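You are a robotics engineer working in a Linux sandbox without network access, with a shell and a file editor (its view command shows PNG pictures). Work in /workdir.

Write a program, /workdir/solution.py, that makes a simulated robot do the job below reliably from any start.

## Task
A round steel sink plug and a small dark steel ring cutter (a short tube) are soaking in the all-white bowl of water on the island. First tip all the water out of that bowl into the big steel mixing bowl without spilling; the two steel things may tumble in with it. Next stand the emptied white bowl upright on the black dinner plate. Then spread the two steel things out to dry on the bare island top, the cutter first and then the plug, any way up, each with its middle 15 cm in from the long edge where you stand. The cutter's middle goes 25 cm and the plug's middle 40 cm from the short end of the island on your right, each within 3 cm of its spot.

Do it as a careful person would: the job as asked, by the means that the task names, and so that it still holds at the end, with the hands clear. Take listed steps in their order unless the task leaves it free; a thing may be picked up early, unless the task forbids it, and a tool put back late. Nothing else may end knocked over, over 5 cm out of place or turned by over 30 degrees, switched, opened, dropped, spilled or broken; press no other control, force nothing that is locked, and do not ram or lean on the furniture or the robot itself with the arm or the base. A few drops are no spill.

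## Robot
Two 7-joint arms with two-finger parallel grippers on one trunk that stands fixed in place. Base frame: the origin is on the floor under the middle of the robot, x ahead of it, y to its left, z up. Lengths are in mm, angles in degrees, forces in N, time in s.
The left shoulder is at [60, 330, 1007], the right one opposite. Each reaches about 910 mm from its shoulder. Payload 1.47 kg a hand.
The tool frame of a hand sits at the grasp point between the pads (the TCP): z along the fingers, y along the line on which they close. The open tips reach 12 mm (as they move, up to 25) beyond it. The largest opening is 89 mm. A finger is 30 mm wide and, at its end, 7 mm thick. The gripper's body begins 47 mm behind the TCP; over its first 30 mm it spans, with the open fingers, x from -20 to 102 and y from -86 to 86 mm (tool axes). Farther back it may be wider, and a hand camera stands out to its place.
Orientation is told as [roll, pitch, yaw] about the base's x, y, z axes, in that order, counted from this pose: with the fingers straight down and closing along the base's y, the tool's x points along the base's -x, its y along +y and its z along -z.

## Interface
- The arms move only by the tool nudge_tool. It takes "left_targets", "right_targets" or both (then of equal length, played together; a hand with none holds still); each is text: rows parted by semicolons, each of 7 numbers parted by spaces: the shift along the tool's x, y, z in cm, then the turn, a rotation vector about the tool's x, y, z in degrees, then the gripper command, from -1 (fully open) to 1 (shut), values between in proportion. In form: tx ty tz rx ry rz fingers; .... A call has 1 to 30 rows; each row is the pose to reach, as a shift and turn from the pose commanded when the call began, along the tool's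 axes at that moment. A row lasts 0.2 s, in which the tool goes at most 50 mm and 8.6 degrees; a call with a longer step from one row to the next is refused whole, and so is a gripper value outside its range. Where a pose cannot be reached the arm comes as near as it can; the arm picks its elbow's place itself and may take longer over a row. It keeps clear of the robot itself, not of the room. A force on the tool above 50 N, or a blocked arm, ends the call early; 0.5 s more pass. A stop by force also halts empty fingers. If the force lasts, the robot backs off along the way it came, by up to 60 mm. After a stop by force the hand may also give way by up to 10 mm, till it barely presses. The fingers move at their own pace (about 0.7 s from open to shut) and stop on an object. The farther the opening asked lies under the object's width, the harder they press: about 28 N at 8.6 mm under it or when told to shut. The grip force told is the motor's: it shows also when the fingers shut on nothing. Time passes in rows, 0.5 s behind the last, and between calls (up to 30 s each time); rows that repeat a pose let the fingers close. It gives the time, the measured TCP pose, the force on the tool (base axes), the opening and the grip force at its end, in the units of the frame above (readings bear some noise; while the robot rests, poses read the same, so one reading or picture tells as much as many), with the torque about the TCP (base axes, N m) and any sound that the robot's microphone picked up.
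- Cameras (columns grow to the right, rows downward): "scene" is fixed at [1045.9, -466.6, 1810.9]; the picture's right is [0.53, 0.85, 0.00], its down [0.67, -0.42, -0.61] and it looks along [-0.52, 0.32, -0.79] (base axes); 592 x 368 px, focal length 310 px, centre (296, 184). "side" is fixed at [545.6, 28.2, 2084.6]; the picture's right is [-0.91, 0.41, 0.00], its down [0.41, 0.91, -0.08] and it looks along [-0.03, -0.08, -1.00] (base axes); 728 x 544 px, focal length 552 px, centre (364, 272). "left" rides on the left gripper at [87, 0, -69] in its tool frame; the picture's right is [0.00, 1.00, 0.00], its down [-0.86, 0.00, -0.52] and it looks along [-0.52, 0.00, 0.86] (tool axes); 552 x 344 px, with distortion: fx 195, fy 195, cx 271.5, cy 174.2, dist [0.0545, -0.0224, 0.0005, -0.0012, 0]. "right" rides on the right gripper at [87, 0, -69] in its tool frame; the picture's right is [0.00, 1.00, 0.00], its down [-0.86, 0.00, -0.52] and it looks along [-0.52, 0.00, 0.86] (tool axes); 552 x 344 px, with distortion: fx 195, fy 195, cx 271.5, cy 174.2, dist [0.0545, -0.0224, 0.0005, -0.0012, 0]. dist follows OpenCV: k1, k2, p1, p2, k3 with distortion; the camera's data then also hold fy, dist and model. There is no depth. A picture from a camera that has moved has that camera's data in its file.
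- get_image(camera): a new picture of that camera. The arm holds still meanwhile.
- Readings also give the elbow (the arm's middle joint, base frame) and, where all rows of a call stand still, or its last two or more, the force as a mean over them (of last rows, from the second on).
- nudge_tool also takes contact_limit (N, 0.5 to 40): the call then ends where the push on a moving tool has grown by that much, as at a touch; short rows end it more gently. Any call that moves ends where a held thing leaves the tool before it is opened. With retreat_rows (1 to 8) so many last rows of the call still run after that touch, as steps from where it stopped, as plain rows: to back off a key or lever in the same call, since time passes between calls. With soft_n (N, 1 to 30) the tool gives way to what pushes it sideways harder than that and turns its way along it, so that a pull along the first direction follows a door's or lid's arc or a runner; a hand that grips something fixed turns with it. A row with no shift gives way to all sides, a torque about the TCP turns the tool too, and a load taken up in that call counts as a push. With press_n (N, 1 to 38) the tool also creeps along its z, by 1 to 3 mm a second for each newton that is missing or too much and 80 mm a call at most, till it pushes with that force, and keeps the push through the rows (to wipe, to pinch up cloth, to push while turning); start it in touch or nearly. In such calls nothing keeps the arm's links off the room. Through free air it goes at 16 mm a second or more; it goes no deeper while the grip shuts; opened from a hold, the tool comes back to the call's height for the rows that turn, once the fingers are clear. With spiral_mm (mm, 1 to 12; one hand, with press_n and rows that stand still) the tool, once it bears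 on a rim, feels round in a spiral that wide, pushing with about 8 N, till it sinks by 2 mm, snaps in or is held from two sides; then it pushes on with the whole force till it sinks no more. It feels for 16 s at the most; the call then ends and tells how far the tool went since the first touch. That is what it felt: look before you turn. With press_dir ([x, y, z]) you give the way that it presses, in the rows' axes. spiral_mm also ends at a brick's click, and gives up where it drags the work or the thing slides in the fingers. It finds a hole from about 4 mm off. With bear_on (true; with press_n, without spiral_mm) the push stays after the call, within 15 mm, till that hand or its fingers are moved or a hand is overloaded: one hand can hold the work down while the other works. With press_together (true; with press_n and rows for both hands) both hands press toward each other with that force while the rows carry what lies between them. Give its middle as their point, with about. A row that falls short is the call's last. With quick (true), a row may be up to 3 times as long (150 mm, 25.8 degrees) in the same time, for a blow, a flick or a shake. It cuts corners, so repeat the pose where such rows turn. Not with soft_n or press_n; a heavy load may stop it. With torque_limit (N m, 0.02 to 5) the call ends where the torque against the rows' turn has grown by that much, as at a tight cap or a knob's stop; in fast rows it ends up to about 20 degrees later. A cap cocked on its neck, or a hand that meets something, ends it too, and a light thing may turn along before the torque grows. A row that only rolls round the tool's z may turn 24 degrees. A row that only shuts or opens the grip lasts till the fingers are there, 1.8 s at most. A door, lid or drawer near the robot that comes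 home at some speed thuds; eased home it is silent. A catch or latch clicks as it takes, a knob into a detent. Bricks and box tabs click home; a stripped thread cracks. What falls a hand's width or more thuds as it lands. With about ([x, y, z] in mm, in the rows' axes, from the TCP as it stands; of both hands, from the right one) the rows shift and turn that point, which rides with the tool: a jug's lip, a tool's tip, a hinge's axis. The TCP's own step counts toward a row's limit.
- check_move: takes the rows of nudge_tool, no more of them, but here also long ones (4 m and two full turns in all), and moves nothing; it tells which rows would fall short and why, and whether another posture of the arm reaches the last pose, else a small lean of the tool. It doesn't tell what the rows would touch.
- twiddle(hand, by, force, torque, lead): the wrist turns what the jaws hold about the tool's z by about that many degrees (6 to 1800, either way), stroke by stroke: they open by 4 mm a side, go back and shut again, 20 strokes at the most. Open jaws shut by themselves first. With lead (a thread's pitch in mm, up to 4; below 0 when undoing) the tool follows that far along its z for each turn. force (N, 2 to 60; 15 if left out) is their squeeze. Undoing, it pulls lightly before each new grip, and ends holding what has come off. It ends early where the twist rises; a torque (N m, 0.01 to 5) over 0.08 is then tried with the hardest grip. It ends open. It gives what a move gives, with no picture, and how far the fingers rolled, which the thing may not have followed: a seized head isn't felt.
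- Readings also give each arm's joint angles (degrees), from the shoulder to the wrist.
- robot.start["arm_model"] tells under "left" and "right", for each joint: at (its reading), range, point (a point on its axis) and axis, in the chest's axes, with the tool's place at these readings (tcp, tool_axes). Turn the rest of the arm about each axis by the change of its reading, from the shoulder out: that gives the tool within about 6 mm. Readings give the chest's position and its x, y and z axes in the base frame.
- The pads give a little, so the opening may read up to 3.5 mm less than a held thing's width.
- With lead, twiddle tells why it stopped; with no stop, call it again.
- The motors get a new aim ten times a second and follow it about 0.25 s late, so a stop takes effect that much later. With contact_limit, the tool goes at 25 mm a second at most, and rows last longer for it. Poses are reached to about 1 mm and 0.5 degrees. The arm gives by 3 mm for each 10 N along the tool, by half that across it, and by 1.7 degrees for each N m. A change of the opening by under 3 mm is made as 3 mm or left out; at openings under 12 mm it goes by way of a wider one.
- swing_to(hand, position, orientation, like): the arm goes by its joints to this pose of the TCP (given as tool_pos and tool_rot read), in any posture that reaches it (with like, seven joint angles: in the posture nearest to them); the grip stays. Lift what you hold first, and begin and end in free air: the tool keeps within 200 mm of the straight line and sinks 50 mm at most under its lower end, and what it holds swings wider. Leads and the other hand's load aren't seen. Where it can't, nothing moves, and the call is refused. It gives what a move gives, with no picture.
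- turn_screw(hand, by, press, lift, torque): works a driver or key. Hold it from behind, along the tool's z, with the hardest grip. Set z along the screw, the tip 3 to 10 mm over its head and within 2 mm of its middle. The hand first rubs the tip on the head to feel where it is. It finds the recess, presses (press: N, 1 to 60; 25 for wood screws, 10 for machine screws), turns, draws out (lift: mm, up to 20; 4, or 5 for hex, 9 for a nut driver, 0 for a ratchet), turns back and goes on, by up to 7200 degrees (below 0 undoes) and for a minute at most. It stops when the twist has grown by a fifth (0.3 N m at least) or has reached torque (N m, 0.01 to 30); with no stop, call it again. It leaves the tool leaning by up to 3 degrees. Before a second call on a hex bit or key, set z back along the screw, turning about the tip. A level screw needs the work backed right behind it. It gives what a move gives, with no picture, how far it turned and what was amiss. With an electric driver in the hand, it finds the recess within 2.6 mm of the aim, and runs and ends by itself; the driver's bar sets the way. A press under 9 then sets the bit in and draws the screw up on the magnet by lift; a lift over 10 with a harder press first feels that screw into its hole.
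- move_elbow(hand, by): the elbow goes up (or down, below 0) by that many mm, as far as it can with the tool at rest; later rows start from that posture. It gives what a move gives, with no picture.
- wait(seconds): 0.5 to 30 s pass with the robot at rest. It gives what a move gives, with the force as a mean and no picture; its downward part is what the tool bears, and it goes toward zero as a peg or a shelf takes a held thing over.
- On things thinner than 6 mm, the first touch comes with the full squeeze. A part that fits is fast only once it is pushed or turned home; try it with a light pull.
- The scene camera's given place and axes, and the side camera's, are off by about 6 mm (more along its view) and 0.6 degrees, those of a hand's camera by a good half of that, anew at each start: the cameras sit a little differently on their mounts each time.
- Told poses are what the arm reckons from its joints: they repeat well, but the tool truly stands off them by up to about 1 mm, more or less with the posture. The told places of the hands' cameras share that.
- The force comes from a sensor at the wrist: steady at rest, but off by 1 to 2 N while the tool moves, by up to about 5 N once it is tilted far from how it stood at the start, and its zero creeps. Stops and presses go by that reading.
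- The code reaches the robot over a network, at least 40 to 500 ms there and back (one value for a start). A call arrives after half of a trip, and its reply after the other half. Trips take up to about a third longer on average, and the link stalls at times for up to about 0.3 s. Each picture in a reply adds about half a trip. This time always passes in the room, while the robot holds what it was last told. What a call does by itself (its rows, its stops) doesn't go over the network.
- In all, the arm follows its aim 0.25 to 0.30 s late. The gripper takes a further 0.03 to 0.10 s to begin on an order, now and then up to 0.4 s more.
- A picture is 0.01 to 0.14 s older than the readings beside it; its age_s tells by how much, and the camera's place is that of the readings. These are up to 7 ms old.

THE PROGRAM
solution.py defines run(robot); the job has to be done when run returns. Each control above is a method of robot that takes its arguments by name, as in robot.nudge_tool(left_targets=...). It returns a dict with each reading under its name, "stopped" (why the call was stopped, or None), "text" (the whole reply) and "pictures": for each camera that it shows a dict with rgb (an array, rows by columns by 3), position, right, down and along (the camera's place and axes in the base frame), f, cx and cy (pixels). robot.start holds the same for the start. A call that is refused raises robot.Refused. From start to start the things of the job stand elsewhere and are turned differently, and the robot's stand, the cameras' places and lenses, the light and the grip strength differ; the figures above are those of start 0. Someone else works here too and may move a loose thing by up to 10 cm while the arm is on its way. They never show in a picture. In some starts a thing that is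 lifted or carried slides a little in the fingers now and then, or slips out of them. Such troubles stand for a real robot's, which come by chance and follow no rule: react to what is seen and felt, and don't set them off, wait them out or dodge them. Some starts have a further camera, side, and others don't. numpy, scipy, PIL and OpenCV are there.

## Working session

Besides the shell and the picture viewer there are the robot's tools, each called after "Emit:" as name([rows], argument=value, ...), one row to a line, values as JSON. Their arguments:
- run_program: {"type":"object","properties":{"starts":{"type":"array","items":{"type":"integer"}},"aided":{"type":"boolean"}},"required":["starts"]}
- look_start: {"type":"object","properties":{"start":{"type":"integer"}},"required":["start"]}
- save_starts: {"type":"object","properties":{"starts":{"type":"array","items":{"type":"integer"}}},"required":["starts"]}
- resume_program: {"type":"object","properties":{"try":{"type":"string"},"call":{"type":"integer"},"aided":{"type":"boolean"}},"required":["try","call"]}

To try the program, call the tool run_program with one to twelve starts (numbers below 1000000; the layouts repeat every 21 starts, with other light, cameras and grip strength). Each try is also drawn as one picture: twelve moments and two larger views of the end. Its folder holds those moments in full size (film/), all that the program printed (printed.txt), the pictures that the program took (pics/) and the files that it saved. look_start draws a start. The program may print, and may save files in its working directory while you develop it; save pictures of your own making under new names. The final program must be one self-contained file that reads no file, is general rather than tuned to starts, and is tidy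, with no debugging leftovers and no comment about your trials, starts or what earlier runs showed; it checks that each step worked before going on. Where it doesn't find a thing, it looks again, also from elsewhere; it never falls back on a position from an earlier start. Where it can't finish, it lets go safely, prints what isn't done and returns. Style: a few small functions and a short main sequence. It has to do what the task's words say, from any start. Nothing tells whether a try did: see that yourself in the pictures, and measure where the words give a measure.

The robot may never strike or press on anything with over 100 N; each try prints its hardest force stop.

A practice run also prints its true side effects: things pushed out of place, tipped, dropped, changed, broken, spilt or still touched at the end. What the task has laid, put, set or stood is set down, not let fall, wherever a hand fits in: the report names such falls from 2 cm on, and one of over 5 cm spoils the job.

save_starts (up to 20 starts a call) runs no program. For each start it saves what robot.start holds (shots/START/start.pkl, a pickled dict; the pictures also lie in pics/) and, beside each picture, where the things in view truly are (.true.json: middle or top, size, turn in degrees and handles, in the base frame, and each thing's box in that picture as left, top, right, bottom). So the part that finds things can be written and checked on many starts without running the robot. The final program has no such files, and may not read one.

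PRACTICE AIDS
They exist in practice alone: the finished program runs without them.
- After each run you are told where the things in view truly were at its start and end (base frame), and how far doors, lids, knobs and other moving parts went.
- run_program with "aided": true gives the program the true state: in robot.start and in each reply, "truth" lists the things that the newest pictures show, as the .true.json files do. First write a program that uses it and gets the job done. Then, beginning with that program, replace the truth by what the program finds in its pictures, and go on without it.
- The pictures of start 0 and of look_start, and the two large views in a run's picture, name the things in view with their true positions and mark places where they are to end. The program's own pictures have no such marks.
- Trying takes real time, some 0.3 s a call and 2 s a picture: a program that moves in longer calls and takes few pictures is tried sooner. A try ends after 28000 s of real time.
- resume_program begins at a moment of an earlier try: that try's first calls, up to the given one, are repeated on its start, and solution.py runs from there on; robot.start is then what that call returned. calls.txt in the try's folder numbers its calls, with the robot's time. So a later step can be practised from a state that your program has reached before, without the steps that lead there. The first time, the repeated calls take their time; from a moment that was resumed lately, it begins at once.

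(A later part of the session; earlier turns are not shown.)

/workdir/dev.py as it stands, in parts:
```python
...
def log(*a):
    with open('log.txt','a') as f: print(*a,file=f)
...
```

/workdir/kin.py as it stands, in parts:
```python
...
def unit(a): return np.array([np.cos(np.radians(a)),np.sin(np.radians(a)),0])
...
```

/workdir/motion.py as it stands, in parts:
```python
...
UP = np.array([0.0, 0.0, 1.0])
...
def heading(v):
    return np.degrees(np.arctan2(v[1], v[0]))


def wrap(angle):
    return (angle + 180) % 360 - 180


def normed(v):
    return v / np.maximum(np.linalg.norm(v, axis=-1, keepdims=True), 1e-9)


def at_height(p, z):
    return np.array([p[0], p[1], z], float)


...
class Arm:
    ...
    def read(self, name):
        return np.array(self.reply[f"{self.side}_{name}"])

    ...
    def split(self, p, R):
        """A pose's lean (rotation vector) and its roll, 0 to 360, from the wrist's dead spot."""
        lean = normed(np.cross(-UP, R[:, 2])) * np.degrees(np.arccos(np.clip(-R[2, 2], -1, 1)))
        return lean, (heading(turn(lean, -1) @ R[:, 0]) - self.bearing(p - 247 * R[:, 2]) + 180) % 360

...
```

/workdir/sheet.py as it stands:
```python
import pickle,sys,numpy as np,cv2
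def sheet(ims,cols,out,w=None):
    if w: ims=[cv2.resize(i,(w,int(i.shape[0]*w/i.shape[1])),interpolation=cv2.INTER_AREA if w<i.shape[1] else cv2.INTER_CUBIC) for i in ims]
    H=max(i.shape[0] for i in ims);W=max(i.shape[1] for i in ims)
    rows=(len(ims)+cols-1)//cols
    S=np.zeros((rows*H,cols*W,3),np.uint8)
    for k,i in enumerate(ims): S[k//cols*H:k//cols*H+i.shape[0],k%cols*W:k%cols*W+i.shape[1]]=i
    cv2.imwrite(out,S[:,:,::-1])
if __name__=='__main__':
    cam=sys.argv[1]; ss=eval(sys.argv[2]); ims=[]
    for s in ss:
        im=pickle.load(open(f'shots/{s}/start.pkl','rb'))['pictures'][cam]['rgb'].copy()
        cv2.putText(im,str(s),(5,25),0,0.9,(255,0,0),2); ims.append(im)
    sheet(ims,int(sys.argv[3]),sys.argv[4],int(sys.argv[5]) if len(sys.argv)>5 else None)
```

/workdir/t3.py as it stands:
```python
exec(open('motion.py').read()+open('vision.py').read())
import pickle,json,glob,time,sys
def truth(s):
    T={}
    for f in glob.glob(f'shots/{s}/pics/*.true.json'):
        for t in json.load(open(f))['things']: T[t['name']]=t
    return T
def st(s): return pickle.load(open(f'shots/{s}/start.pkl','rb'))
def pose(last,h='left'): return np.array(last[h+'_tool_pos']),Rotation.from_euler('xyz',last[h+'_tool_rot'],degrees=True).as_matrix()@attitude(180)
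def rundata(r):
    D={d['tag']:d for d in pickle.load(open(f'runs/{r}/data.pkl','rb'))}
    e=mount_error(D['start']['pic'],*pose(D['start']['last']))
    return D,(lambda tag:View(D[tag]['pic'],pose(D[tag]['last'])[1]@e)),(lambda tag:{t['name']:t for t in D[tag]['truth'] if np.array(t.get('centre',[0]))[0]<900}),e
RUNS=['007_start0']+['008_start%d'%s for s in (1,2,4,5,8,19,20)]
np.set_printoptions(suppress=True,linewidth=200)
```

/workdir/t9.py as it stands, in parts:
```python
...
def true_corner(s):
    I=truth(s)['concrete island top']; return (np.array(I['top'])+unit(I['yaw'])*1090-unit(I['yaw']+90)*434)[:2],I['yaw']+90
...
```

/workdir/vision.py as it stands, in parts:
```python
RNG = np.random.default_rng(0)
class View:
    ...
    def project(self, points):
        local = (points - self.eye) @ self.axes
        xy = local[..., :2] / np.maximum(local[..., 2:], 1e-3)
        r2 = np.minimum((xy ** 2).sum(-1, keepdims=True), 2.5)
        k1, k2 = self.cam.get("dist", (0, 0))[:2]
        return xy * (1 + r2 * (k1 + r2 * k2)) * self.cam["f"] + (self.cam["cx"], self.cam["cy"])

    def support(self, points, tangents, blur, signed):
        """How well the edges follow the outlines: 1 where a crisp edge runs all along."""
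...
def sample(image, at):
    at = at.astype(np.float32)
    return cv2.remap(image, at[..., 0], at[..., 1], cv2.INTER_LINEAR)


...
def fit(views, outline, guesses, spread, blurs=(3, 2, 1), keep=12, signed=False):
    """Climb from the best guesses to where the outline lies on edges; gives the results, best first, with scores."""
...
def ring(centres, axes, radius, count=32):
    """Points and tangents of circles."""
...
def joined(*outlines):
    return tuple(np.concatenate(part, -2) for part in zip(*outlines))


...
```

View /workdir/v/a.png

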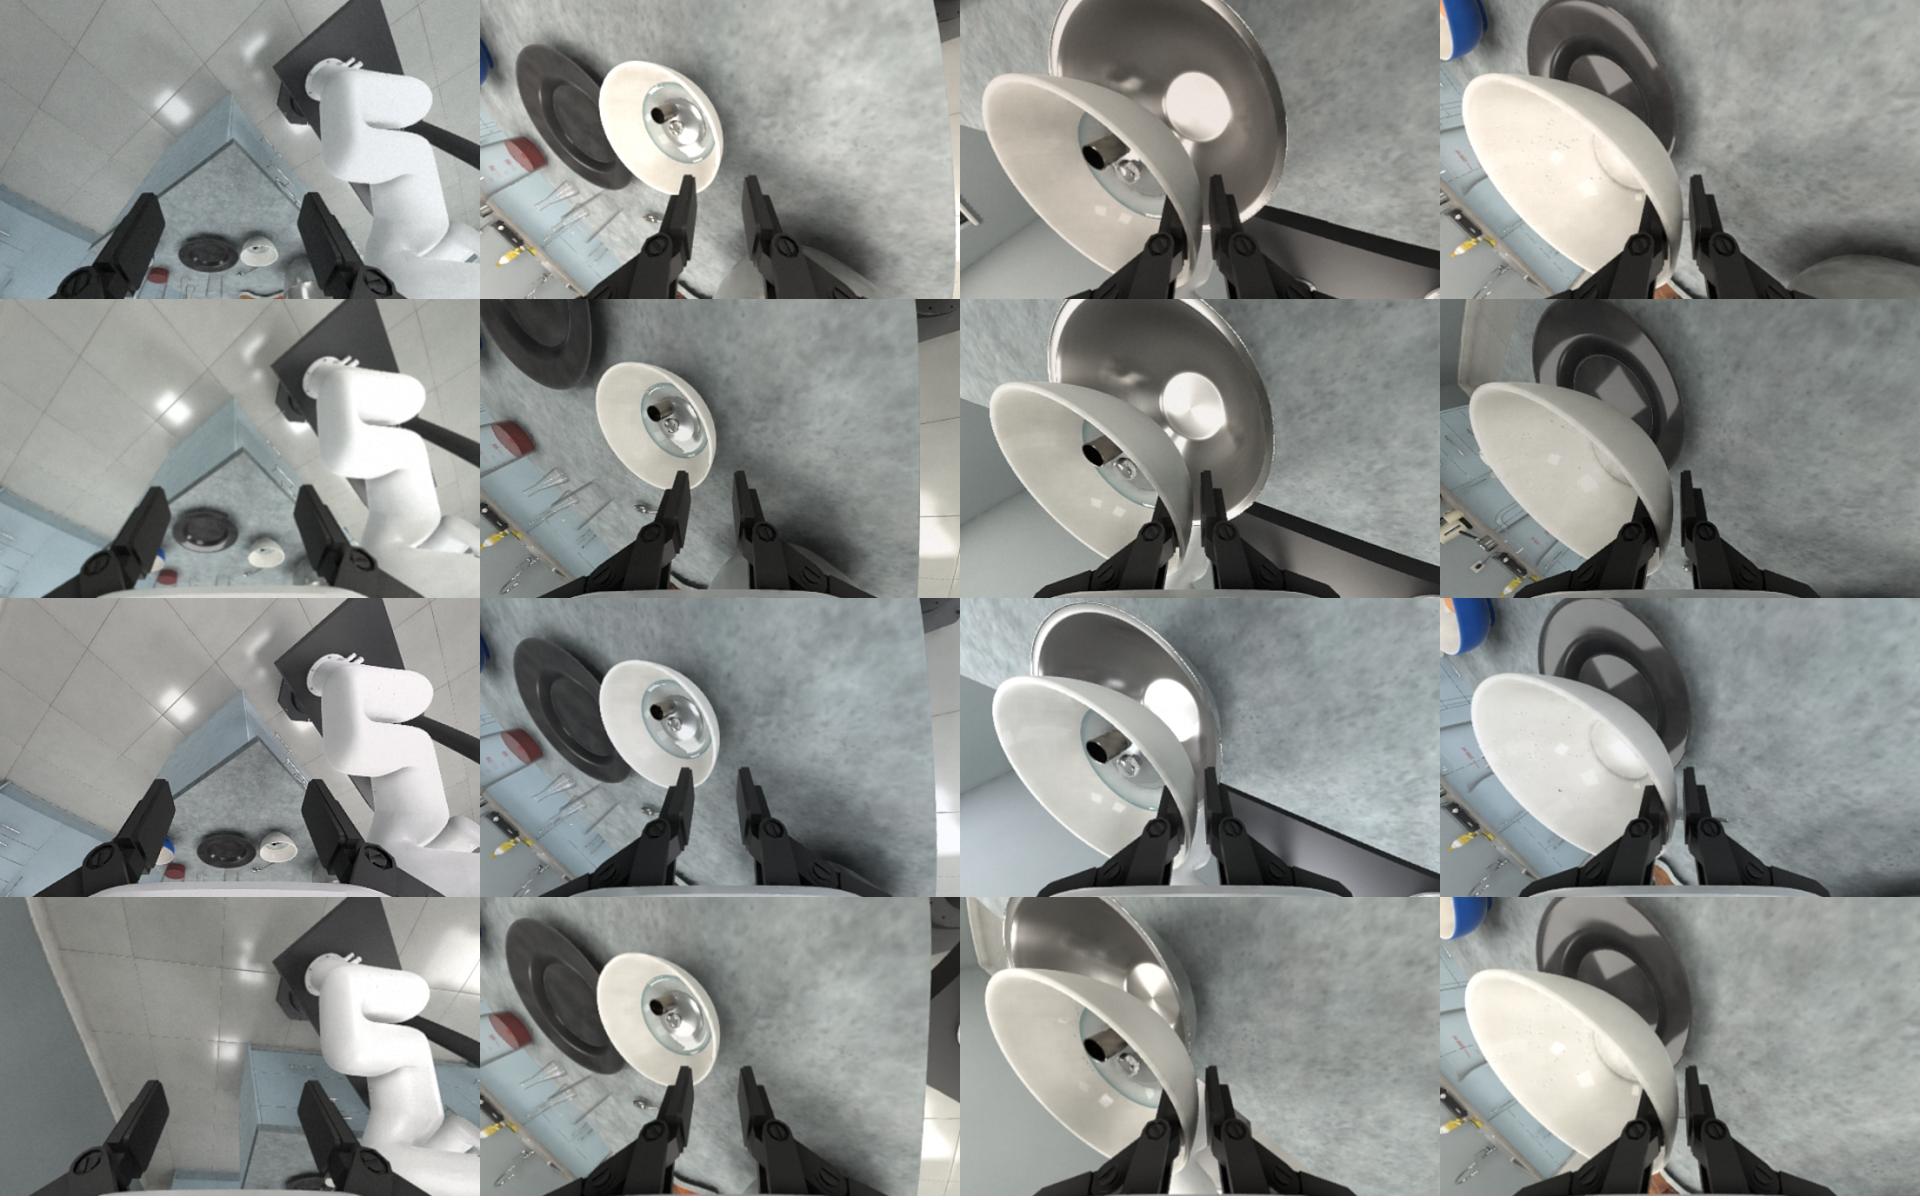

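```bash
cd /workdir && python3 - <<'EOF'
exec(open('t9.py').read().split("if __name__")[0])
SL=np.array([60,330]);SR=np.array([60,-330])
for s in range(21):
    T=truth(s);c,a=true_corner(s); P={n:np.array(T[k]['centre'][:2]) for n,k in(('b','cereal bowl'),('m','steel mixing bowl'),('p','dinner plate'))}
    P['g1']=c+unit(a)[:2]*150+unit(a+90)[:2]*250; P['g2']=c+unit(a)[:2]*150+unit(a+90)[:2]*400
    u=(P['p']-SL)/np.linalg.norm(P['p']-SL); w=P['m']-SL
    print(s,' '.join('%s L%d R%d'%(n,np.linalg.norm(p-SL),np.linalg.norm(p-SR)) for n,p in P.items()),'| m along/side',round(w@u),round(u[0]*w[1]-u[1]*w[0]),'m rel',((P['m']-c)@np.array([unit(a),unit(a+90)])[:,:2].T).round(),'b',((P['b']-c)@np.array([unit(a),unit(a+90)])[:,:2].T).round(),'p',((P['p']-c)@np.array([unit(a),unit(a+90)])[:,:2].T).round())
EOF
cat kin.py
```

```text
0 b L657 R626 m L456 R781 p L881 R803 g1 L715 R485 g2 L610 R542 | m along/side 410 201 m rel [136. 765.] b [230. 430.] p [450. 360.]
1 b L631 R651 m L485 R804 p L858 R819 g1 L678 R499 g2 L580 R568 | m along/side 443 198 m rel [165. 722.] b [230. 430.] p [450. 360.]
2 b L608 R680 m L476 R845 p L839 R696 g1 L643 R518 g2 L552 R598 | m along/side 360 313 m rel [155. 730.] b [230. 430.] p [357. 194.]
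3 b L616 R583 m L417 R765 p L838 R755 g1 L684 R436 g2 L573 R499 | m along/side 367 198 m rel [147. 772.] b [230. 430.] p [450. 360.]
4 b L563 R640 m L411 R839 p L792 R792 g1 L608 R474 g2 L510 R559 | m along/side 336 237 m rel [134. 766.] b [230. 430.] p [450. 360.]
5 b L420 R900 m L336 R990 p L650 R1094 g1 L464 R779 g2 L364 R815 | m along/side 197 272 m rel [130. 780.] b [230. 430.] p [450. 360.]
6 b L563 R640 m L444 R867 p L792 R792 g1 L608 R474 g2 L510 R559 | m along/side 358 263 m rel [165. 780.] b [230. 430.] p [450. 360.]
7 b L563 R640 m L397 R837 p L792 R792 g1 L608 R474 g2 L510 R559 | m along/side 319 237 m rel [119. 772.] b [230. 430.] p [450. 360.]
8 b L631 R651 m L496 R935 p L858 R819 g1 L678 R499 g2 L580 R568 | m along/side 361 341 m rel [155. 886.] b [230. 430.] p [450. 360.]
9 b L563 R640 m L476 R924 p L792 R792 g1 L608 R474 g2 L510 R559 | m along/side 352 321 m rel [184. 835.] b [230. 430.] p [450. 360.]
10 b L608 R680 m L480 R865 p L837 R837 g1 L643 R518 g2 L552 R598 | m along/side 413 245 m rel [156. 753.] b [230. 430.] p [450. 360.]
11 b L616 R583 m L517 R985 p L838 R755 g1 L684 R436 g2 L573 R499 | m along/side 305 418 m rel [206. 993.] b [230. 430.] p [450. 360.]
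12 b L618 R380 m L287 R668 p L813 R575 g1 L740 R271 g2 L603 R295 | m along/side 236 163 m rel [162. 886.] b [230. 430.] p [450. 360.]
13 b L616 R583 m L422 R796 p L838 R755 g1 L684 R436 g2 L573 R499 | m along/side 355 229 m rel [152. 805.] b [230. 430.] p [450. 360.]
14 b L631 R651 m L469 R830 p L858 R819 g1 L678 R499 g2 L580 R568 | m along/side 410 230 m rel [149. 765.] b [230. 430.] p [450. 360.]
15 b L631 R651 m L535 R971 p L858 R819 g1 L678 R499 g2 L580 R568 | m along/side 381 375 m rel [188. 908.] b [230. 430.] p [450. 360.]
16 b L608 R680 m L454 R829 p L837 R837 g1 L643 R518 g2 L552 R598 | m along/side 403 211 m rel [133. 725.] b [230. 430.] p [450. 360.]
17 b L616 R583 m L417 R829 p L838 R755 g1 L684 R436 g2 L573 R499 | m along/side 324 262 m rel [143. 849.] b [230. 430.] p [450. 360.]
18 b L563 R640 m L429 R784 p L792 R792 g1 L608 R474 g2 L510 R559 | m along/side 391 176 m rel [159. 687.] b [230. 430.] p [450. 360.]
19 b L616 R583 m L429 R721 p L838 R755 g1 L684 R436 g2 L573 R499 | m along/side 402 152 m rel [153. 715.] b [230. 430.] p [450. 360.]
20 b L588 R610 m L433 R891 p L814 R772 g1 L645 R453 g2 L540 R528 | m along/side 305 308 m rel [144. 870.] b [230. 430.] p [450. 360.]
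import numpy as np,pickle
from scipy.spatial.transform import Rotation as Rot
from scipy.optimize import least_squares
class Kin:
    def __init__(s,start,side):
        m=start['arm_model'][side]; s.at=np.array(m['at']); s.rng=np.array(m['range']); s.pt=np.array(m['point']); s.ax=np.array(m['axis']); s.ax/=np.linalg.norm(s.ax,axis=1)[:,None]
        s.tcp=np.array(m['tcp']); s.R=np.array(m['tool_axes']).T; s.c=np.array(start['chest position'])
    def fk(s,q):
        R=np.eye(3);t=s.c.copy();P=[];A=[]
        for p,a,d in zip(s.pt,s.ax,np.radians(q-s.at)):
            P.append(R@p+t);A.append(R@a)
            K=np.array([[0,-a[2],a[1]],[a[2],0,-a[0]],[-a[1],a[0],0]]); Q=np.eye(3)+np.sin(d)*K+(1-np.cos(d))*K@K
            t=t+R@(p-Q@p);R=R@Q
        return R@s.tcp+t,R@s.R,np.array(P),np.array(A)
    def ik(s,q,p,R,it=30):
        q=np.array(q,float)
        for _ in range(it):
            pp,RR,P,A=s.fk(q)
            e=np.r_[(p-pp)/300,Rot.from_matrix(R@RR.T).as_rotvec()]
            if np.linalg.norm(e)<1e-3: break
            J=np.vstack([np.cross(A,pp-P).T/300,A.T])
            dq=np.degrees(J.T@np.linalg.solve(J@J.T+1e-3*np.eye(6),e)); dq*=min(1,10/np.abs(dq).max())
            q=np.clip(q+dq,s.rng[:,0],s.rng[:,1])
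        return q,np.linalg.norm(e)*300
def unit(a): return np.array([np.cos(np.radians(a)),np.sin(np.radians(a)),0])
def turn(axis,deg): return Rot.from_rotvec(np.radians(deg)*np.array(axis,float)).as_matrix()
Z=np.array([0,0,1.])
def down(cam_az):
    x=unit(cam_az); return np.stack([x,np.cross(-Z,x),-Z],1)
def rim(c,az,sgn=1,lean=17,r=70.5,z=960):
    R=turn(unit(az+90),lean)@down(az+90*sgn)
    return np.array([c[0],c[1],z])+r*unit(az),R
```

```bash
cd /workdir && cat > t10.py <<'EOF'
exec(open('t3.py').read())
acc={1:[], -1:[]}
rs=np.arange(2,40,.5); hs=np.arange(-5,32,1.)
for r in RUNS:
    D,V,T,e=rundata(r); t=T('low0'); p=t['plug']; print(r,p,t.get('dark steel cookie cutter'))
    c=np.array(p['centre']); ax=normed(np.array(p['handles'][0])-c)
    vs=[V('low%d'%k) for k in range(3)]
    M=np.array([[np.mean([v.support(*ring((c+ax*(h-13.5))[None],ax[None],rr,48),1.0,False) for v in vs]) for rr in rs] for h in hs[::-1]])
    acc[1 if ax[2]>0 else -1].append(M)
from sheet import sheet
ims=[cv2.applyColorMap(np.clip(m*400,0,255).astype(np.uint8),cv2.COLORMAP_JET)[:,:,::-1] for k in(1,-1) for m in acc[k]]
sheet([cv2.resize(i,None,fx=5,fy=10,interpolation=0) for i in ims],4,'v/a.png')
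EOF
python3 t10.py
```

```text
007_start0 {'name': 'plug', 'centre': [526.0, 323.0, 917.0], 'size': [68.0, 68.0, 27.0], 'yaw': 76.0, 'tilt': 0, 'foot_top_z': [904.0, 931.0], 'handles': [[526.0, 323.0, 926.0]]} {'name': 'dark steel cookie cutter', 'centre': [482.0, 314.0, 914.0], 'size': [20.0, 20.0, 30.0], 'yaw': -176.0, 'tilt': 90, 'foot_top_z': [901.0, 927.0]}
008_start1 {'name': 'plug', 'centre': [569.0, 349.0, 918.0], 'size': [68.0, 68.0, 27.0], 'yaw': 18.0, 'tilt': 177, 'foot_top_z': [902.0, 934.0], 'handles': [[569.0, 349.0, 909.0]]} {'name': 'dark steel cookie cutter', 'centre': [581.0, 333.0, 914.0], 'size': [20.0, 20.0, 30.0], 'yaw': 125.0, 'tilt': 90, 'foot_top_z': [901.0, 926.0]}
008_start2 {'name': 'plug', 'centre': [536.0, 372.0, 921.0], 'size': [68.0, 68.0, 27.0], 'yaw': 3.0, 'tilt': 140, 'foot_top_z': [880.0, 962.0], 'handles': [[538.0, 377.0, 914.0]]} {'name': 'dark steel cookie cutter', 'centre': [571.0, 393.0, 914.0], 'size': [20.0, 20.0, 30.0], 'yaw': 67.0, 'tilt': 90, 'foot_top_z': [901.0, 927.0]}
008_start4 {'name': 'plug', 'centre': [459.0, 446.0, 928.0], 'size': [68.0, 68.0, 27.0], 'yaw': 53.0, 'tilt': 19, 'foot_top_z': [899.0, 956.0], 'handles': [[459.0, 443.0, 936.0]]} {'name': 'dark steel cookie cutter', 'centre': [449.0, 488.0, 914.0], 'size': [20.0, 20.0, 30.0], 'yaw': -15.0, 'tilt': 90, 'foot_top_z': [901.0, 926.0]}
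008_start5 {'name': 'plug', 'centre': [25.0, 673.0, 932.0], 'size': [68.0, 68.0, 27.0], 'yaw': 77.0, 'tilt': 28, 'foot_top_z': [904.0, 960.0], 'handles': [[24.0, 669.0, 940.0]]} {'name': 'dark steel cookie cutter', 'centre': [17.0, 691.0, 914.0], 'size': [20.0, 20.0, 30.0], 'yaw': 75.0, 'tilt': 90, 'foot_top_z': [900.0, 928.0]}
008_start8 {'name': 'plug', 'centre': [515.0, 530.0, 921.0], 'size': [68.0, 68.0, 27.0], 'yaw': 48.0, 'tilt': 138, 'foot_top_z': [883.0, 959.0], 'handles': [[511.0, 535.0, 914.0]]} {'name': 'dark steel cookie cutter', 'centre': [565.0, 492.0, 914.0], 'size': [20.0, 20.0, 30.0], 'yaw': 127.0, 'tilt': 90, 'foot_top_z': [901.0, 927.0]}
008_start19 {'name': 'plug', 'centre': [491.0, 293.0, 936.0], 'size': [68.0, 68.0, 27.0], 'yaw': 28.0, 'tilt': 43, 'foot_top_z': [894.0, 979.0], 'handles': [[490.0, 287.0, 943.0]]} {'name': 'dark steel cookie cutter', 'centre': [497.0, 324.0, 934.0], 'size': [20.0, 20.0, 30.0], 'yaw': -43.0, 'tilt': 44, 'foot_top_z': [913.0, 954.0]}
008_start20 {'name': 'plug', 'centre': [431.0, 532.0, 921.0], 'size': [68.0, 68.0, 27.0], 'yaw': 8.0, 'tilt': 140, 'foot_top_z': [880.0, 962.0], 'handles': [[428.0, 537.0, 914.0]]} {'name': 'dark steel cookie cutter', 'centre': [416.0, 475.0, 914.0], 'size': [20.0, 20.0, 30.0], 'yaw': 36.0, 'tilt': 90, 'foot_top_z': [902.0, 925.0]}
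```

View /workdir/v/a.png

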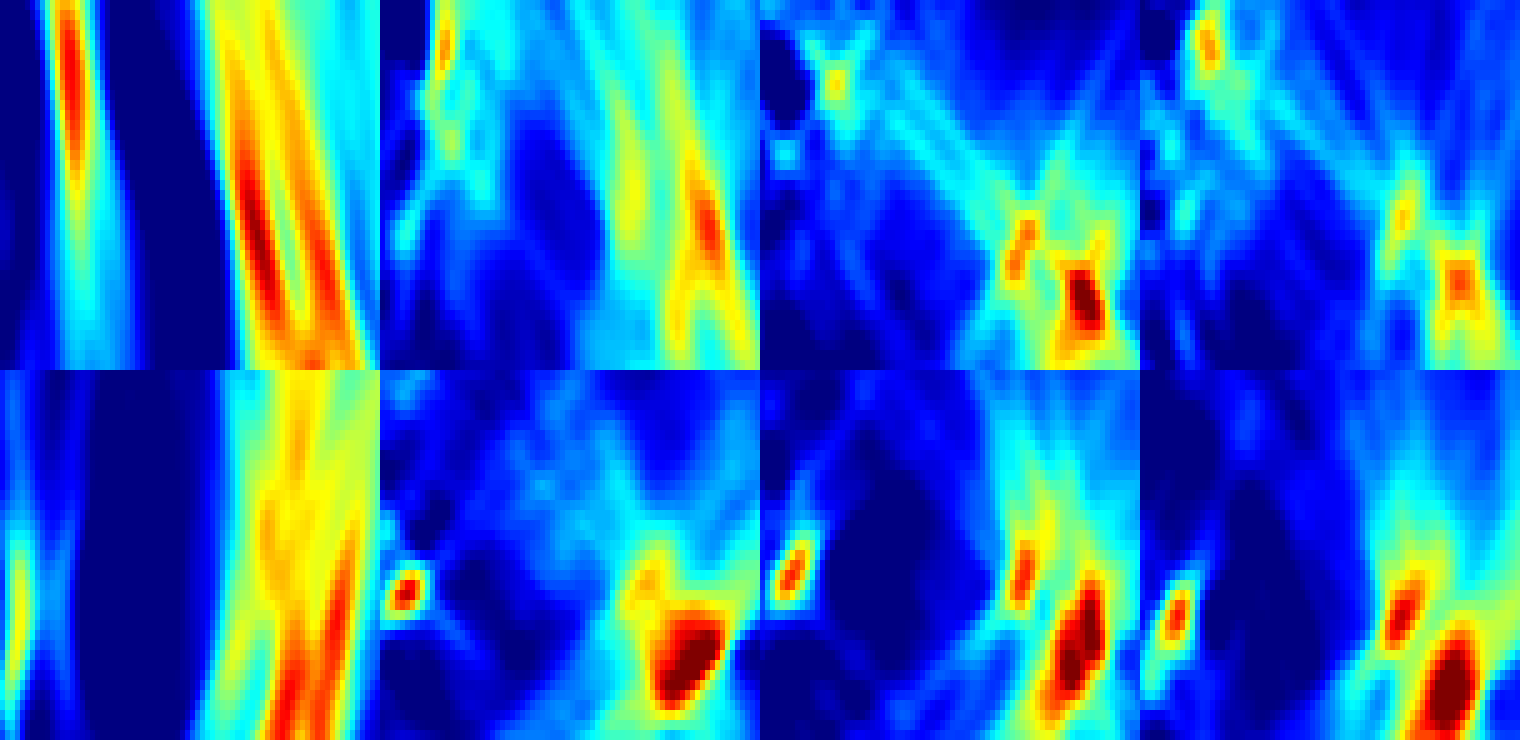

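```bash
cd /workdir && cat > t11.py <<'EOF'
exec(open('t3.py').read())
from sheet import sheet
def plug_outline(*rings):
    def outline(g,eye):
        axis=normed(g[:,3:])
        return joined(*(ring(g[:,:3]+axis*h,axis,r,n) for r,h,n in rings))
    return outline
KNOB_UP=plug_outline((34.3,0,32),(28,3,16),(9,20,12))
KNOB_DOWN=plug_outline((34,0,32),(27.7,5,16),(4.8,6,12))
def cutter_outline(g,eye):
    centre,axis=g[:,None,:3],normed(g[:,None,3:])
    side=normed(np.cross(axis,centre-eye))
    out=np.cross(side,axis)*-np.sign((axis*(centre-eye)).sum(-1,keepdims=True))
    t=np.linspace(0.15,0.85,6)[:,None]*np.pi
    half=np.concatenate([15*axis+10*(side*np.cos(t)+out*np.sin(t)),np.linspace(12,-12,7)[:,None]*axis-10*side],1)
    way=np.concatenate([out*np.cos(t)-side*np.sin(t),np.repeat(-axis,7,1)],1)
    return centre+np.concatenate([half,-half],1),np.concatenate([way,-way],1)*SG
def draw(D,v,tag,outs):
    im=cv2.resize(D[tag]['pic']['rgb'],None,fx=3,fy=3,interpolation=cv2.INTER_CUBIC)
    for o,g,col in outs:
        for p in o(g[None],v.eye)[0][0]: cv2.circle(im,tuple((v.project(p)*3+1).astype(int).tolist()),1,col,-1)
    return im
def guesses(m,n,reach,z0,z1,up):
    r=reach*np.sqrt(RNG.random(n)); c=at_height(m,0)+unit(RNG.random(n)*360)*r[:,None]+UP*RNG.uniform(z0,z1,(n,1))
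    return np.hstack([c,normed(RNG.normal(size=(n,3))+np.multiply(UP,up))])
SG=float(sys.argv[1])
ims=[]
for r in RUNS:
    D,V,T,e=rundata(r); t=T('low0'); m=t['steel mixing bowl']['centre']; vs=[V('low%d'%k) for k in range(3)]; t0=time.time()
    sp=(2,2,3,.12,.12,.12)
    u,qu=fit(vs,KNOB_UP,guesses(m,20000,60,906,940,2),sp,(4,3,2,1),30)
    d,qd=fit(vs,KNOB_DOWN,guesses(m,20000,60,915,940,-2),sp,(4,3,2,1),30)
    c,qc=fit(vs,cutter_outline,guesses(m,20000,70,912,925,0),(2,2,2,.2,.2,.2),(3,2,1),30,True)
    p=t['plug']; pc=np.array(p['centre']); ax=normed(np.array(p['handles'][0])-pc); best=u[0] if qu[0]>qd[0] else d[0]
    print(r,'up %.2f down %.2f'%(qu[0],qd[0]),'true',ax[2].round(1),'err',(best[:3]+9.5*normed(best[3:])-pc).round(1),np.degrees(np.arccos(normed(best[3:])@ax)).round(),'| cutter %.2f'%qc[0],(c[0,:3]-t['dark steel cookie cutter']['centre']).round(1),normed(c[0,3:]).round(2),round(time.time()-t0,1))
    im=draw(D,vs[0],'low0',[(KNOB_UP if qu[0]>qd[0] else KNOB_DOWN,best,(255,0,0)),(cutter_outline,c[0],(0,255,0))])
    x,y=(vs[0].project(at_height(m,910))*3).astype(int); ims.append(im[max(0,y-230):y+230,x-230:x+230])
sheet(ims,4,'v/a.png')
EOF
python3 t11.py -1 | cut -c1-200; python3 t11.py 1
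```

```text
007_start0 up 0.67 down 0.51 true 1.0 err [ 1.3  0.6 -0.1] 3.0 | cutter 0.55 [47.8  9.1  0.2] [-0.17 -0.02  0.99] 2.8
008_start1 up 0.51 down 0.67 true -1.0 err [-1.9  0.9 -1.3] 11.0 | cutter 0.27 [-24.7 -22.2  12.6] [ 0.16 -0.3   0.94] 2.7
008_start2 up 0.56 down 0.69 true -0.8 err [-0.7  0.1  1.3] 3.0 | cutter 0.65 [1.5 1.4 0.2] [-0.89  0.39 -0.23] 2.8
008_start4 up 0.62 down 0.55 true 0.9 err [-1.1 -1.5 -1.4] 3.0 | cutter 0.38 [1.7 8.4 1.3] [-0.07 -0.62  0.78] 2.8
008_start5 up 0.62 down 0.54 true 0.9 err [0.9 0.5 0. ] 3.0 | cutter 0.25 [ 27.2 -25.   12. ] [ 0.1  -0.24 -0.97] 2.8
008_start8 up 0.52 down 0.67 true -0.7 err [0.1 0.6 1.9] 3.0 | cutter 0.35 [ 1.2  1.8 -3.2] [ 0.76  0.59 -0.27] 2.9
008_start19 up 0.59 down 0.43 true 0.8 err [-1.1 -0.3  0.3] 4.0 | cutter 0.29 [  3.5 -38.8 -26.8] [0.43 0.11 0.9 ] 3.2
008_start20 up 0.48 down 0.64 true -0.8 err [ 1.5 -1.6  1.4] 3.0 | cutter 0.33 [ 1.5 -1.1  6.1] [-0.58  0.53 -0.62] 2.9
007_start0 up 0.67 down 0.51 true 1.0 err [ 1.3  0.6 -0.1] 3.0 | cutter 0.42 [87.5 19.6 -4.5] [-0.02  0.58 -0.82] 2.9
008_start1 up 0.51 down 0.67 true -1.0 err [-1.9  0.9 -1.3] 11.0 | cutter 0.33 [-63.7 -54.   -3.6] [ 0.5  -0.15  0.85] 2.9
008_start2 up 0.56 down 0.69 true -0.8 err [-0.7  0.1  1.3] 3.0 | cutter 0.51 [-55.8 -59.2  -3.5] [ 0.49 -0.46 -0.74] 3.0
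008_start4 up 0.62 down 0.55 true 0.9 err [-1.1 -1.5 -1.4] 3.0 | cutter 0.32 [-27.  -80.3  -3.6] [ 0.35 -0.38 -0.86] 2.8
008_start5 up 0.62 down 0.54 true 0.9 err [0.9 0.5 0. ] 3.0 | cutter 0.28 [ 20.1 -52.9  -6.1] [-0.36 -0.28 -0.89] 2.8
008_start8 up 0.52 down 0.67 true -0.7 err [0.1 0.6 1.9] 3.0 | cutter 0.32 [-56.  -28.1   6.7] [0.05 0.42 0.9 ] 2.8
008_start19 up 0.59 down 0.43 true 0.8 err [-1.1 -0.3  0.3] 4.0 | cutter 0.31 [-47.5 -97.1 -26.9] [-0.48  0.25 -0.84] 3.0
008_start20 up 0.48 down 0.64 true -0.8 err [ 1.5 -1.6  1.4] 3.0 | cutter 0.36 [24.6 -4.4 -9.7] [-0.01 -0.69  0.72] 2.7
```

View /workdir/v/a.png

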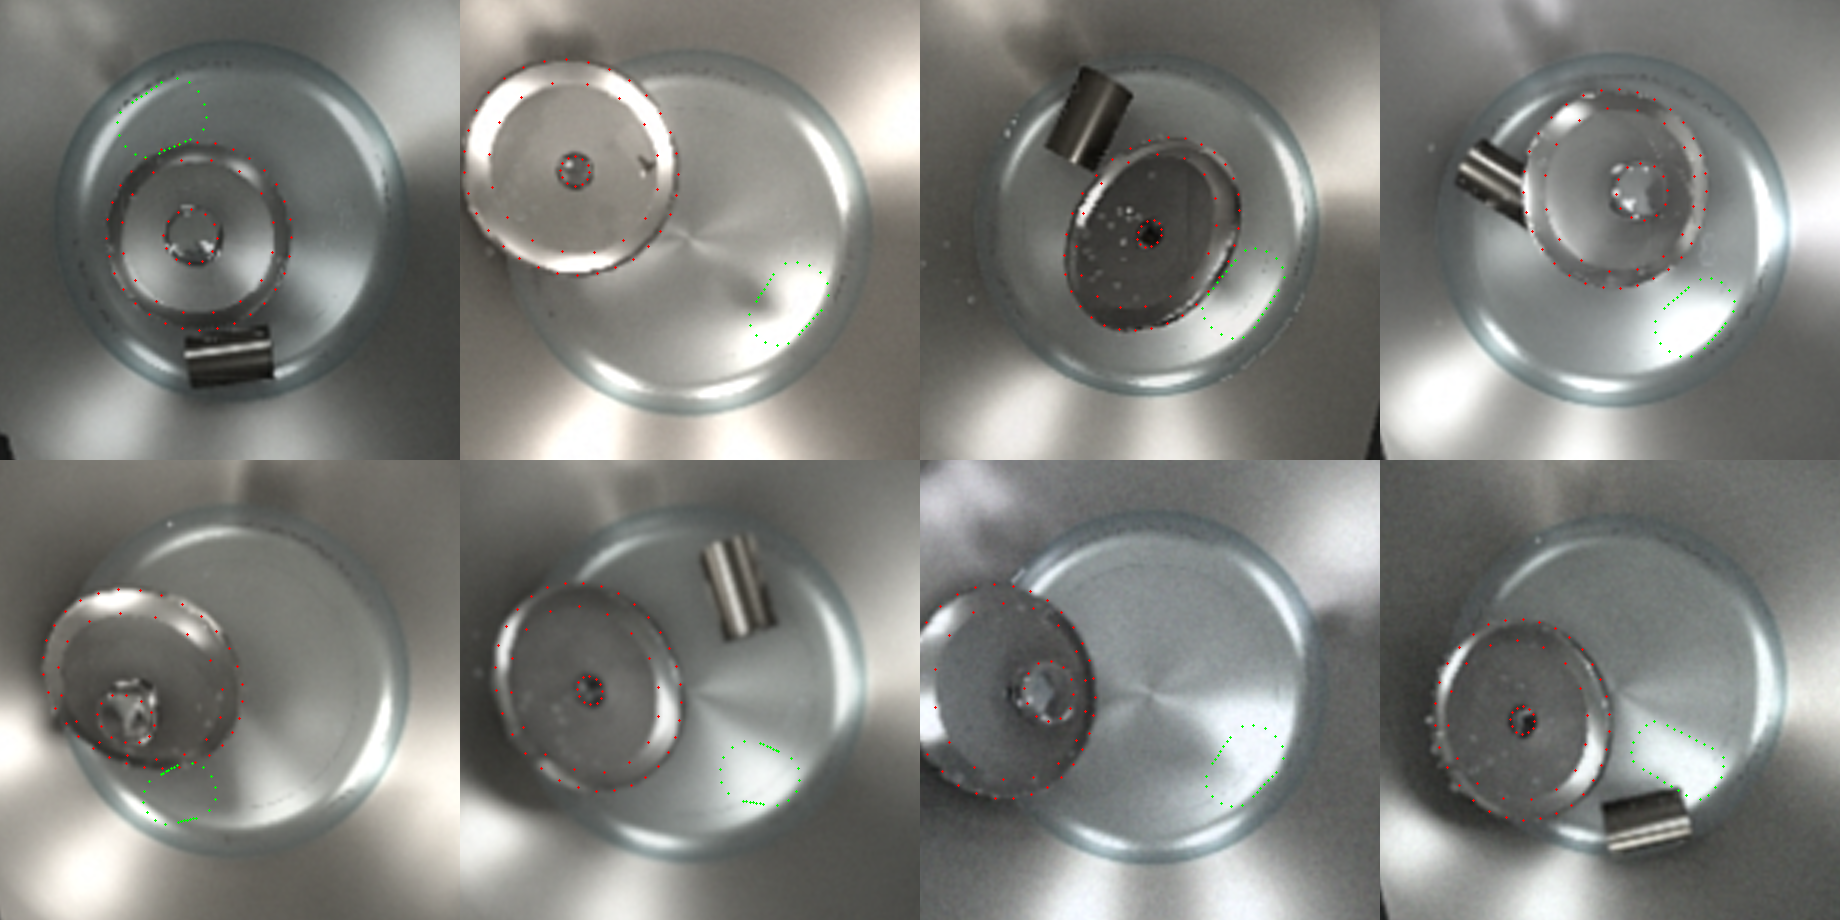

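```bash
cd /workdir && cat > t12.py <<'EOF'
src=open('t11.py').read().split("SG=float")[0]; exec(src); SG=-1
class Dark(View):
    def __init__(self,v):
        self.__dict__.update(v.__dict__); self.blurred={}
        self.shade=np.log(5+cv2.morphologyEx(cv2.GaussianBlur(self.rgb[...,2],(0,0),0.6),cv2.MORPH_OPEN,cv2.getStructuringElement(cv2.MORPH_ELLIPSE,(K,K))))
    def support(self,points,tangents,blur,signed):
        if blur not in self.blurred: self.blurred[blur]=cv2.GaussianBlur(self.shade,(0,0),0.6*blur)
        at=self.project(points); out=normed(self.project(points+tangents)-at)[...,::-1]*(-1,1)*(0.7+blur)
        step=sample(self.blurred[blur],at-out)-sample(self.blurred[blur],at+out)
        return np.tanh(step/0.7).mean(-1)
K=int(sys.argv[1])
ims=[]
for r in RUNS:
    D,V,T,e=rundata(r); t=T('low0'); m=t['steel mixing bowl']['centre']; vs=[Dark(V('low%d'%k)) for k in range(3)]; t0=time.time()
    c,qc=fit(vs,cutter_outline,guesses(m,20000,70,912,925,0),(2,2,2,.2,.2,.2),(3,2,1,0.5),30,True)
    tc=t['dark steel cookie cutter']
    far=np.linalg.norm(c[:,:3]-tc['centre'],axis=1)>15
    print(r,'| cutter %.2f'%qc[0],(c[0,:3]-tc['centre']).round(1),normed(c[0,3:]).round(2),round(wrap(2*(heading(c[0,3:])-tc['yaw']))/2),qc[far][:1].round(2),round(time.time()-t0,1))
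    im=draw(D,vs[0],'low0',[(cutter_outline,c[0],(0,255,0))])
    x,y=(vs[0].project(at_height(m,910))*3).astype(int); ims.append(im[max(0,y-230):y+230,x-230:x+230])
sheet(ims,4,'v/a.png')
EOF
python3 t12.py 1;python3 t12.py 9; python3 t12.py 5
```

```text
007_start0 | cutter 0.33 [32.5 23.3 -5.9] [-0.52 -0.43 -0.74] 35 [0.33] 0.4
008_start1 | cutter 0.24 [ 3.9  4.7 10.1] [ 0.56  0.69 -0.46] -74 [0.22] 0.4
008_start2 | cutter 0.35 [-55.7 -59.4  -4.2] [-0.61  0.47  0.63] 75 [0.35] 0.4
008_start4 | cutter 0.31 [-22.1  -3.5  -6.5] [ 0.05 -0.33  0.94] -67 [0.31] 0.4
008_start5 | cutter 0.27 [-15.6 -41.8   0.5] [-0.08 -0.21 -0.97] -5 [0.27] 0.4
008_start8 | cutter 0.20 [-58.5 -34.1 -11. ] [ 0.23 -0.44 -0.87] -9 [0.2] 0.4
008_start19 | cutter 0.26 [-5.5  2.6 -3.7] [-0.12  0.24 -0.96] -20 [0.21] 0.4
008_start20 | cutter 0.33 [19.9  7.   3.7] [-0.46  0.18 -0.87] -58 [0.33] 0.4
007_start0 | cutter 0.35 [26.6  7.5 -7.2] [-0.13  0.38 -0.91] -75 [0.35] 0.4
008_start1 | cutter 0.21 [ 0.3 17.4 10.2] [-0.05 -0.43  0.9 ] -42 [0.21] 0.4
008_start2 | cutter 0.33 [-56.7 -58.8  -3.5] [-0.51  0.47  0.72] 70 [0.33] 0.4
008_start4 | cutter 0.30 [-21.6  -3.7  -4.7] [ 0.05 -0.33  0.94] -67 [0.3] 0.4
008_start5 | cutter 0.22 [-16.  -39.9   8.3] [0.12 0.18 0.98] -19 [0.22] 0.4
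008_start8 | cutter 0.20 [-60.3 -32.7 -10.1] [-0.33  0.52  0.79] -5 [0.2] 0.4
008_start19 | cutter 0.23 [-4.  -5.4  3. ] [ 0.25  0.2  -0.95] 82 [0.19] 0.4
008_start20 | cutter 0.35 [18.6  6.8  0.1] [-0.44  0.15 -0.89] -55 [0.35] 0.4
007_start0 | cutter 0.36 [26.  11.3 -8. ] [ 0.04 -0.04  1.  ] -49 [0.36] 0.4
008_start1 | cutter 0.24 [4.8 4.5 6.3] [ 0.52  0.6  -0.61] -76 [0.22] 0.4
008_start2 | cutter 0.35 [-56.5 -59.   -3.9] [ 0.52 -0.45 -0.73] 72 [0.35] 0.4
008_start4 | cutter 0.31 [-21.9  -3.7  -5.2] [ 0.05 -0.33  0.94] -66 [0.31] 0.4
008_start5 | cutter 0.24 [ 12.5 -50.8   3.8] [-0.   -0.26 -0.97] 14 [0.24] 0.4
008_start8 | cutter 0.20 [-62.2 -31.6 -10.7] [-0.48  0.53  0.7 ] 5 [0.2] 0.4
008_start19 | cutter 0.24 [-4.1 -3.5  0.8] [ 0.14  0.29 -0.95] -72 [0.2] 0.4
008_start20 | cutter 0.31 [23.3 -7.6 -4.3] [0.13 0.55 0.83] 40 [0.31] 0.5
```

View /workdir/v/a.png

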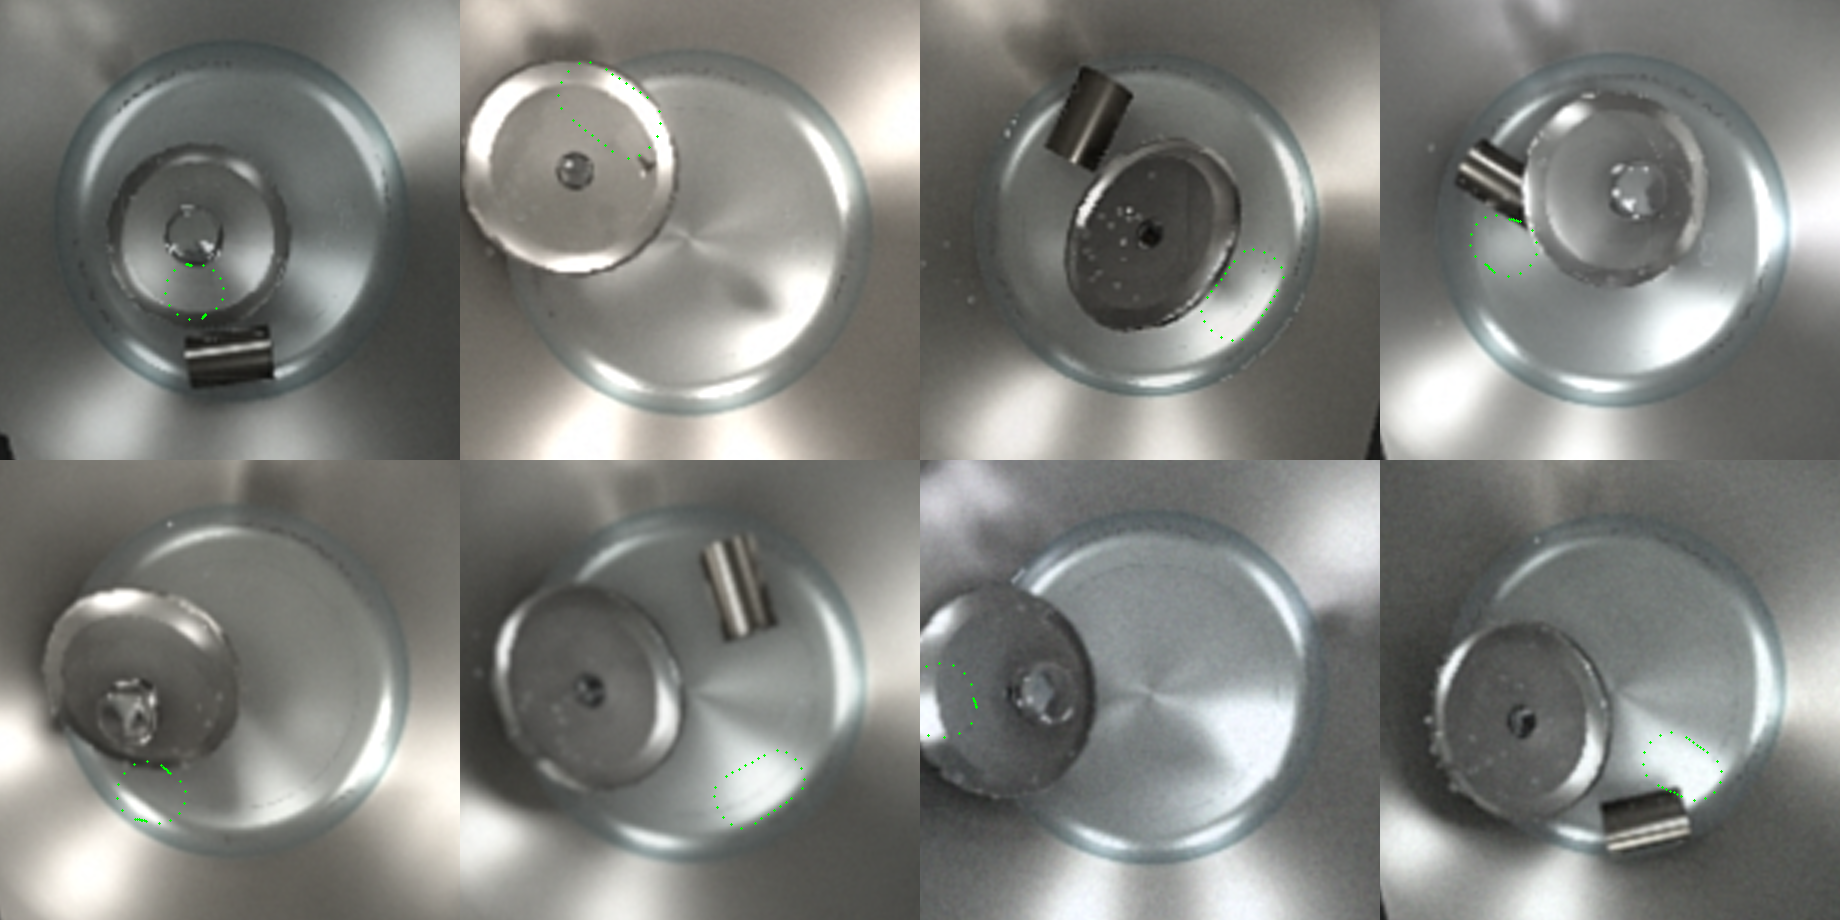

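```bash
cd /workdir && sed -i 's/; SG=-1/; SG=1/' t12.py; python3 t12.py 1;python3 t12.py 9; python3 t12.py 5
```

```text
007_start0 | cutter 0.56 [ 1.3 -0.4  1.3] [-0.09  1.    0.02] -89 [0.24] 0.4
008_start1 | cutter 0.23 [28.3  6.5  2.9] [ 0.15 -0.06 -0.99] 31 [0.23] 0.4
008_start2 | cutter 0.67 [0.4 1.8 0.9] [-0.93  0.37 -0.02] -89 [0.31] 0.4
008_start4 | cutter 0.44 [1.6 6.2 4.1] [-0.02 -0.34  0.94] -78 [0.26] 0.4
008_start5 | cutter 0.22 [ 26.5 -27.1   2.6] [-0.08  0.23  0.97] 34 [0.22] 0.4
008_start8 | cutter 0.32 [-0.   1.1  1.3] [ 0.8   0.6  -0.01] -90 [0.22] 0.4
008_start19 | cutter 0.27 [-21.5 -34.1 -23. ] [ 0.51 -0.39 -0.76] 6 [0.27] 0.4
008_start20 | cutter 0.35 [ 5.9  3.8 -4.3] [0.14 0.3  0.94] 29 [0.33] 0.4
007_start0 | cutter 0.55 [ 1.3 -0.3  0.2] [-0.09  1.   -0.01] -89 [] 0.4
008_start1 | cutter 0.19 [28.7  8.4  6.7] [ 0.16 -0.13 -0.98] 16 [0.19] 0.4
008_start2 | cutter 0.65 [0.4 1.7 0.9] [-0.92  0.39 -0.05] -90 [] 0.4
008_start4 | cutter 0.46 [1.2 6.2 4. ] [-0.02 -0.34  0.94] -78 [] 0.4
008_start5 | cutter 0.19 [ 16.3 -31.7  -2.8] [0.67 0.23 0.7 ] -56 [0.19] 0.4
008_start8 | cutter 0.35 [ 0.8  1.3 -0.5] [0.8  0.6  0.04] -90 [0.21] 0.4
008_start19 | cutter 0.26 [-21.2 -34.3 -23.6] [ 0.45 -0.37 -0.81] 4 [0.26] 0.4
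008_start20 | cutter 0.46 [ 0.1 -1.9  1.1] [-0.59  0.81 -0.01] -90 [] 0.4
007_start0 | cutter 0.55 [ 1.  -0.1 -0.7] [-0.09  1.   -0.02] -89 [0.32] 0.4
008_start1 | cutter 0.22 [28.5  6.3  1.7] [ 0.14 -0.06 -0.99] 32 [0.22] 0.4
008_start2 | cutter 0.67 [0.5 1.7 1. ] [ 0.93 -0.38  0.02] -89 [] 0.4
008_start4 | cutter 0.45 [1.5 6.  4.1] [-0.03 -0.34  0.94] -79 [0.25] 0.4
008_start5 | cutter 0.21 [ 27.4 -19.   23.2] [-0.2  -0.58 -0.79] -4 [0.21] 0.4
008_start8 | cutter 0.34 [ 0.6  1.4 -0.3] [0.79 0.62 0.03] -89 [0.22] 0.4
008_start19 | cutter 0.27 [-21.8 -33.8 -24.2] [-0.43  0.33  0.84] 6 [0.27] 0.4
008_start20 | cutter 0.45 [-0.7 -1.8  0.1] [-0.59  0.81 -0.  ] 90 [0.3] 0.4
```

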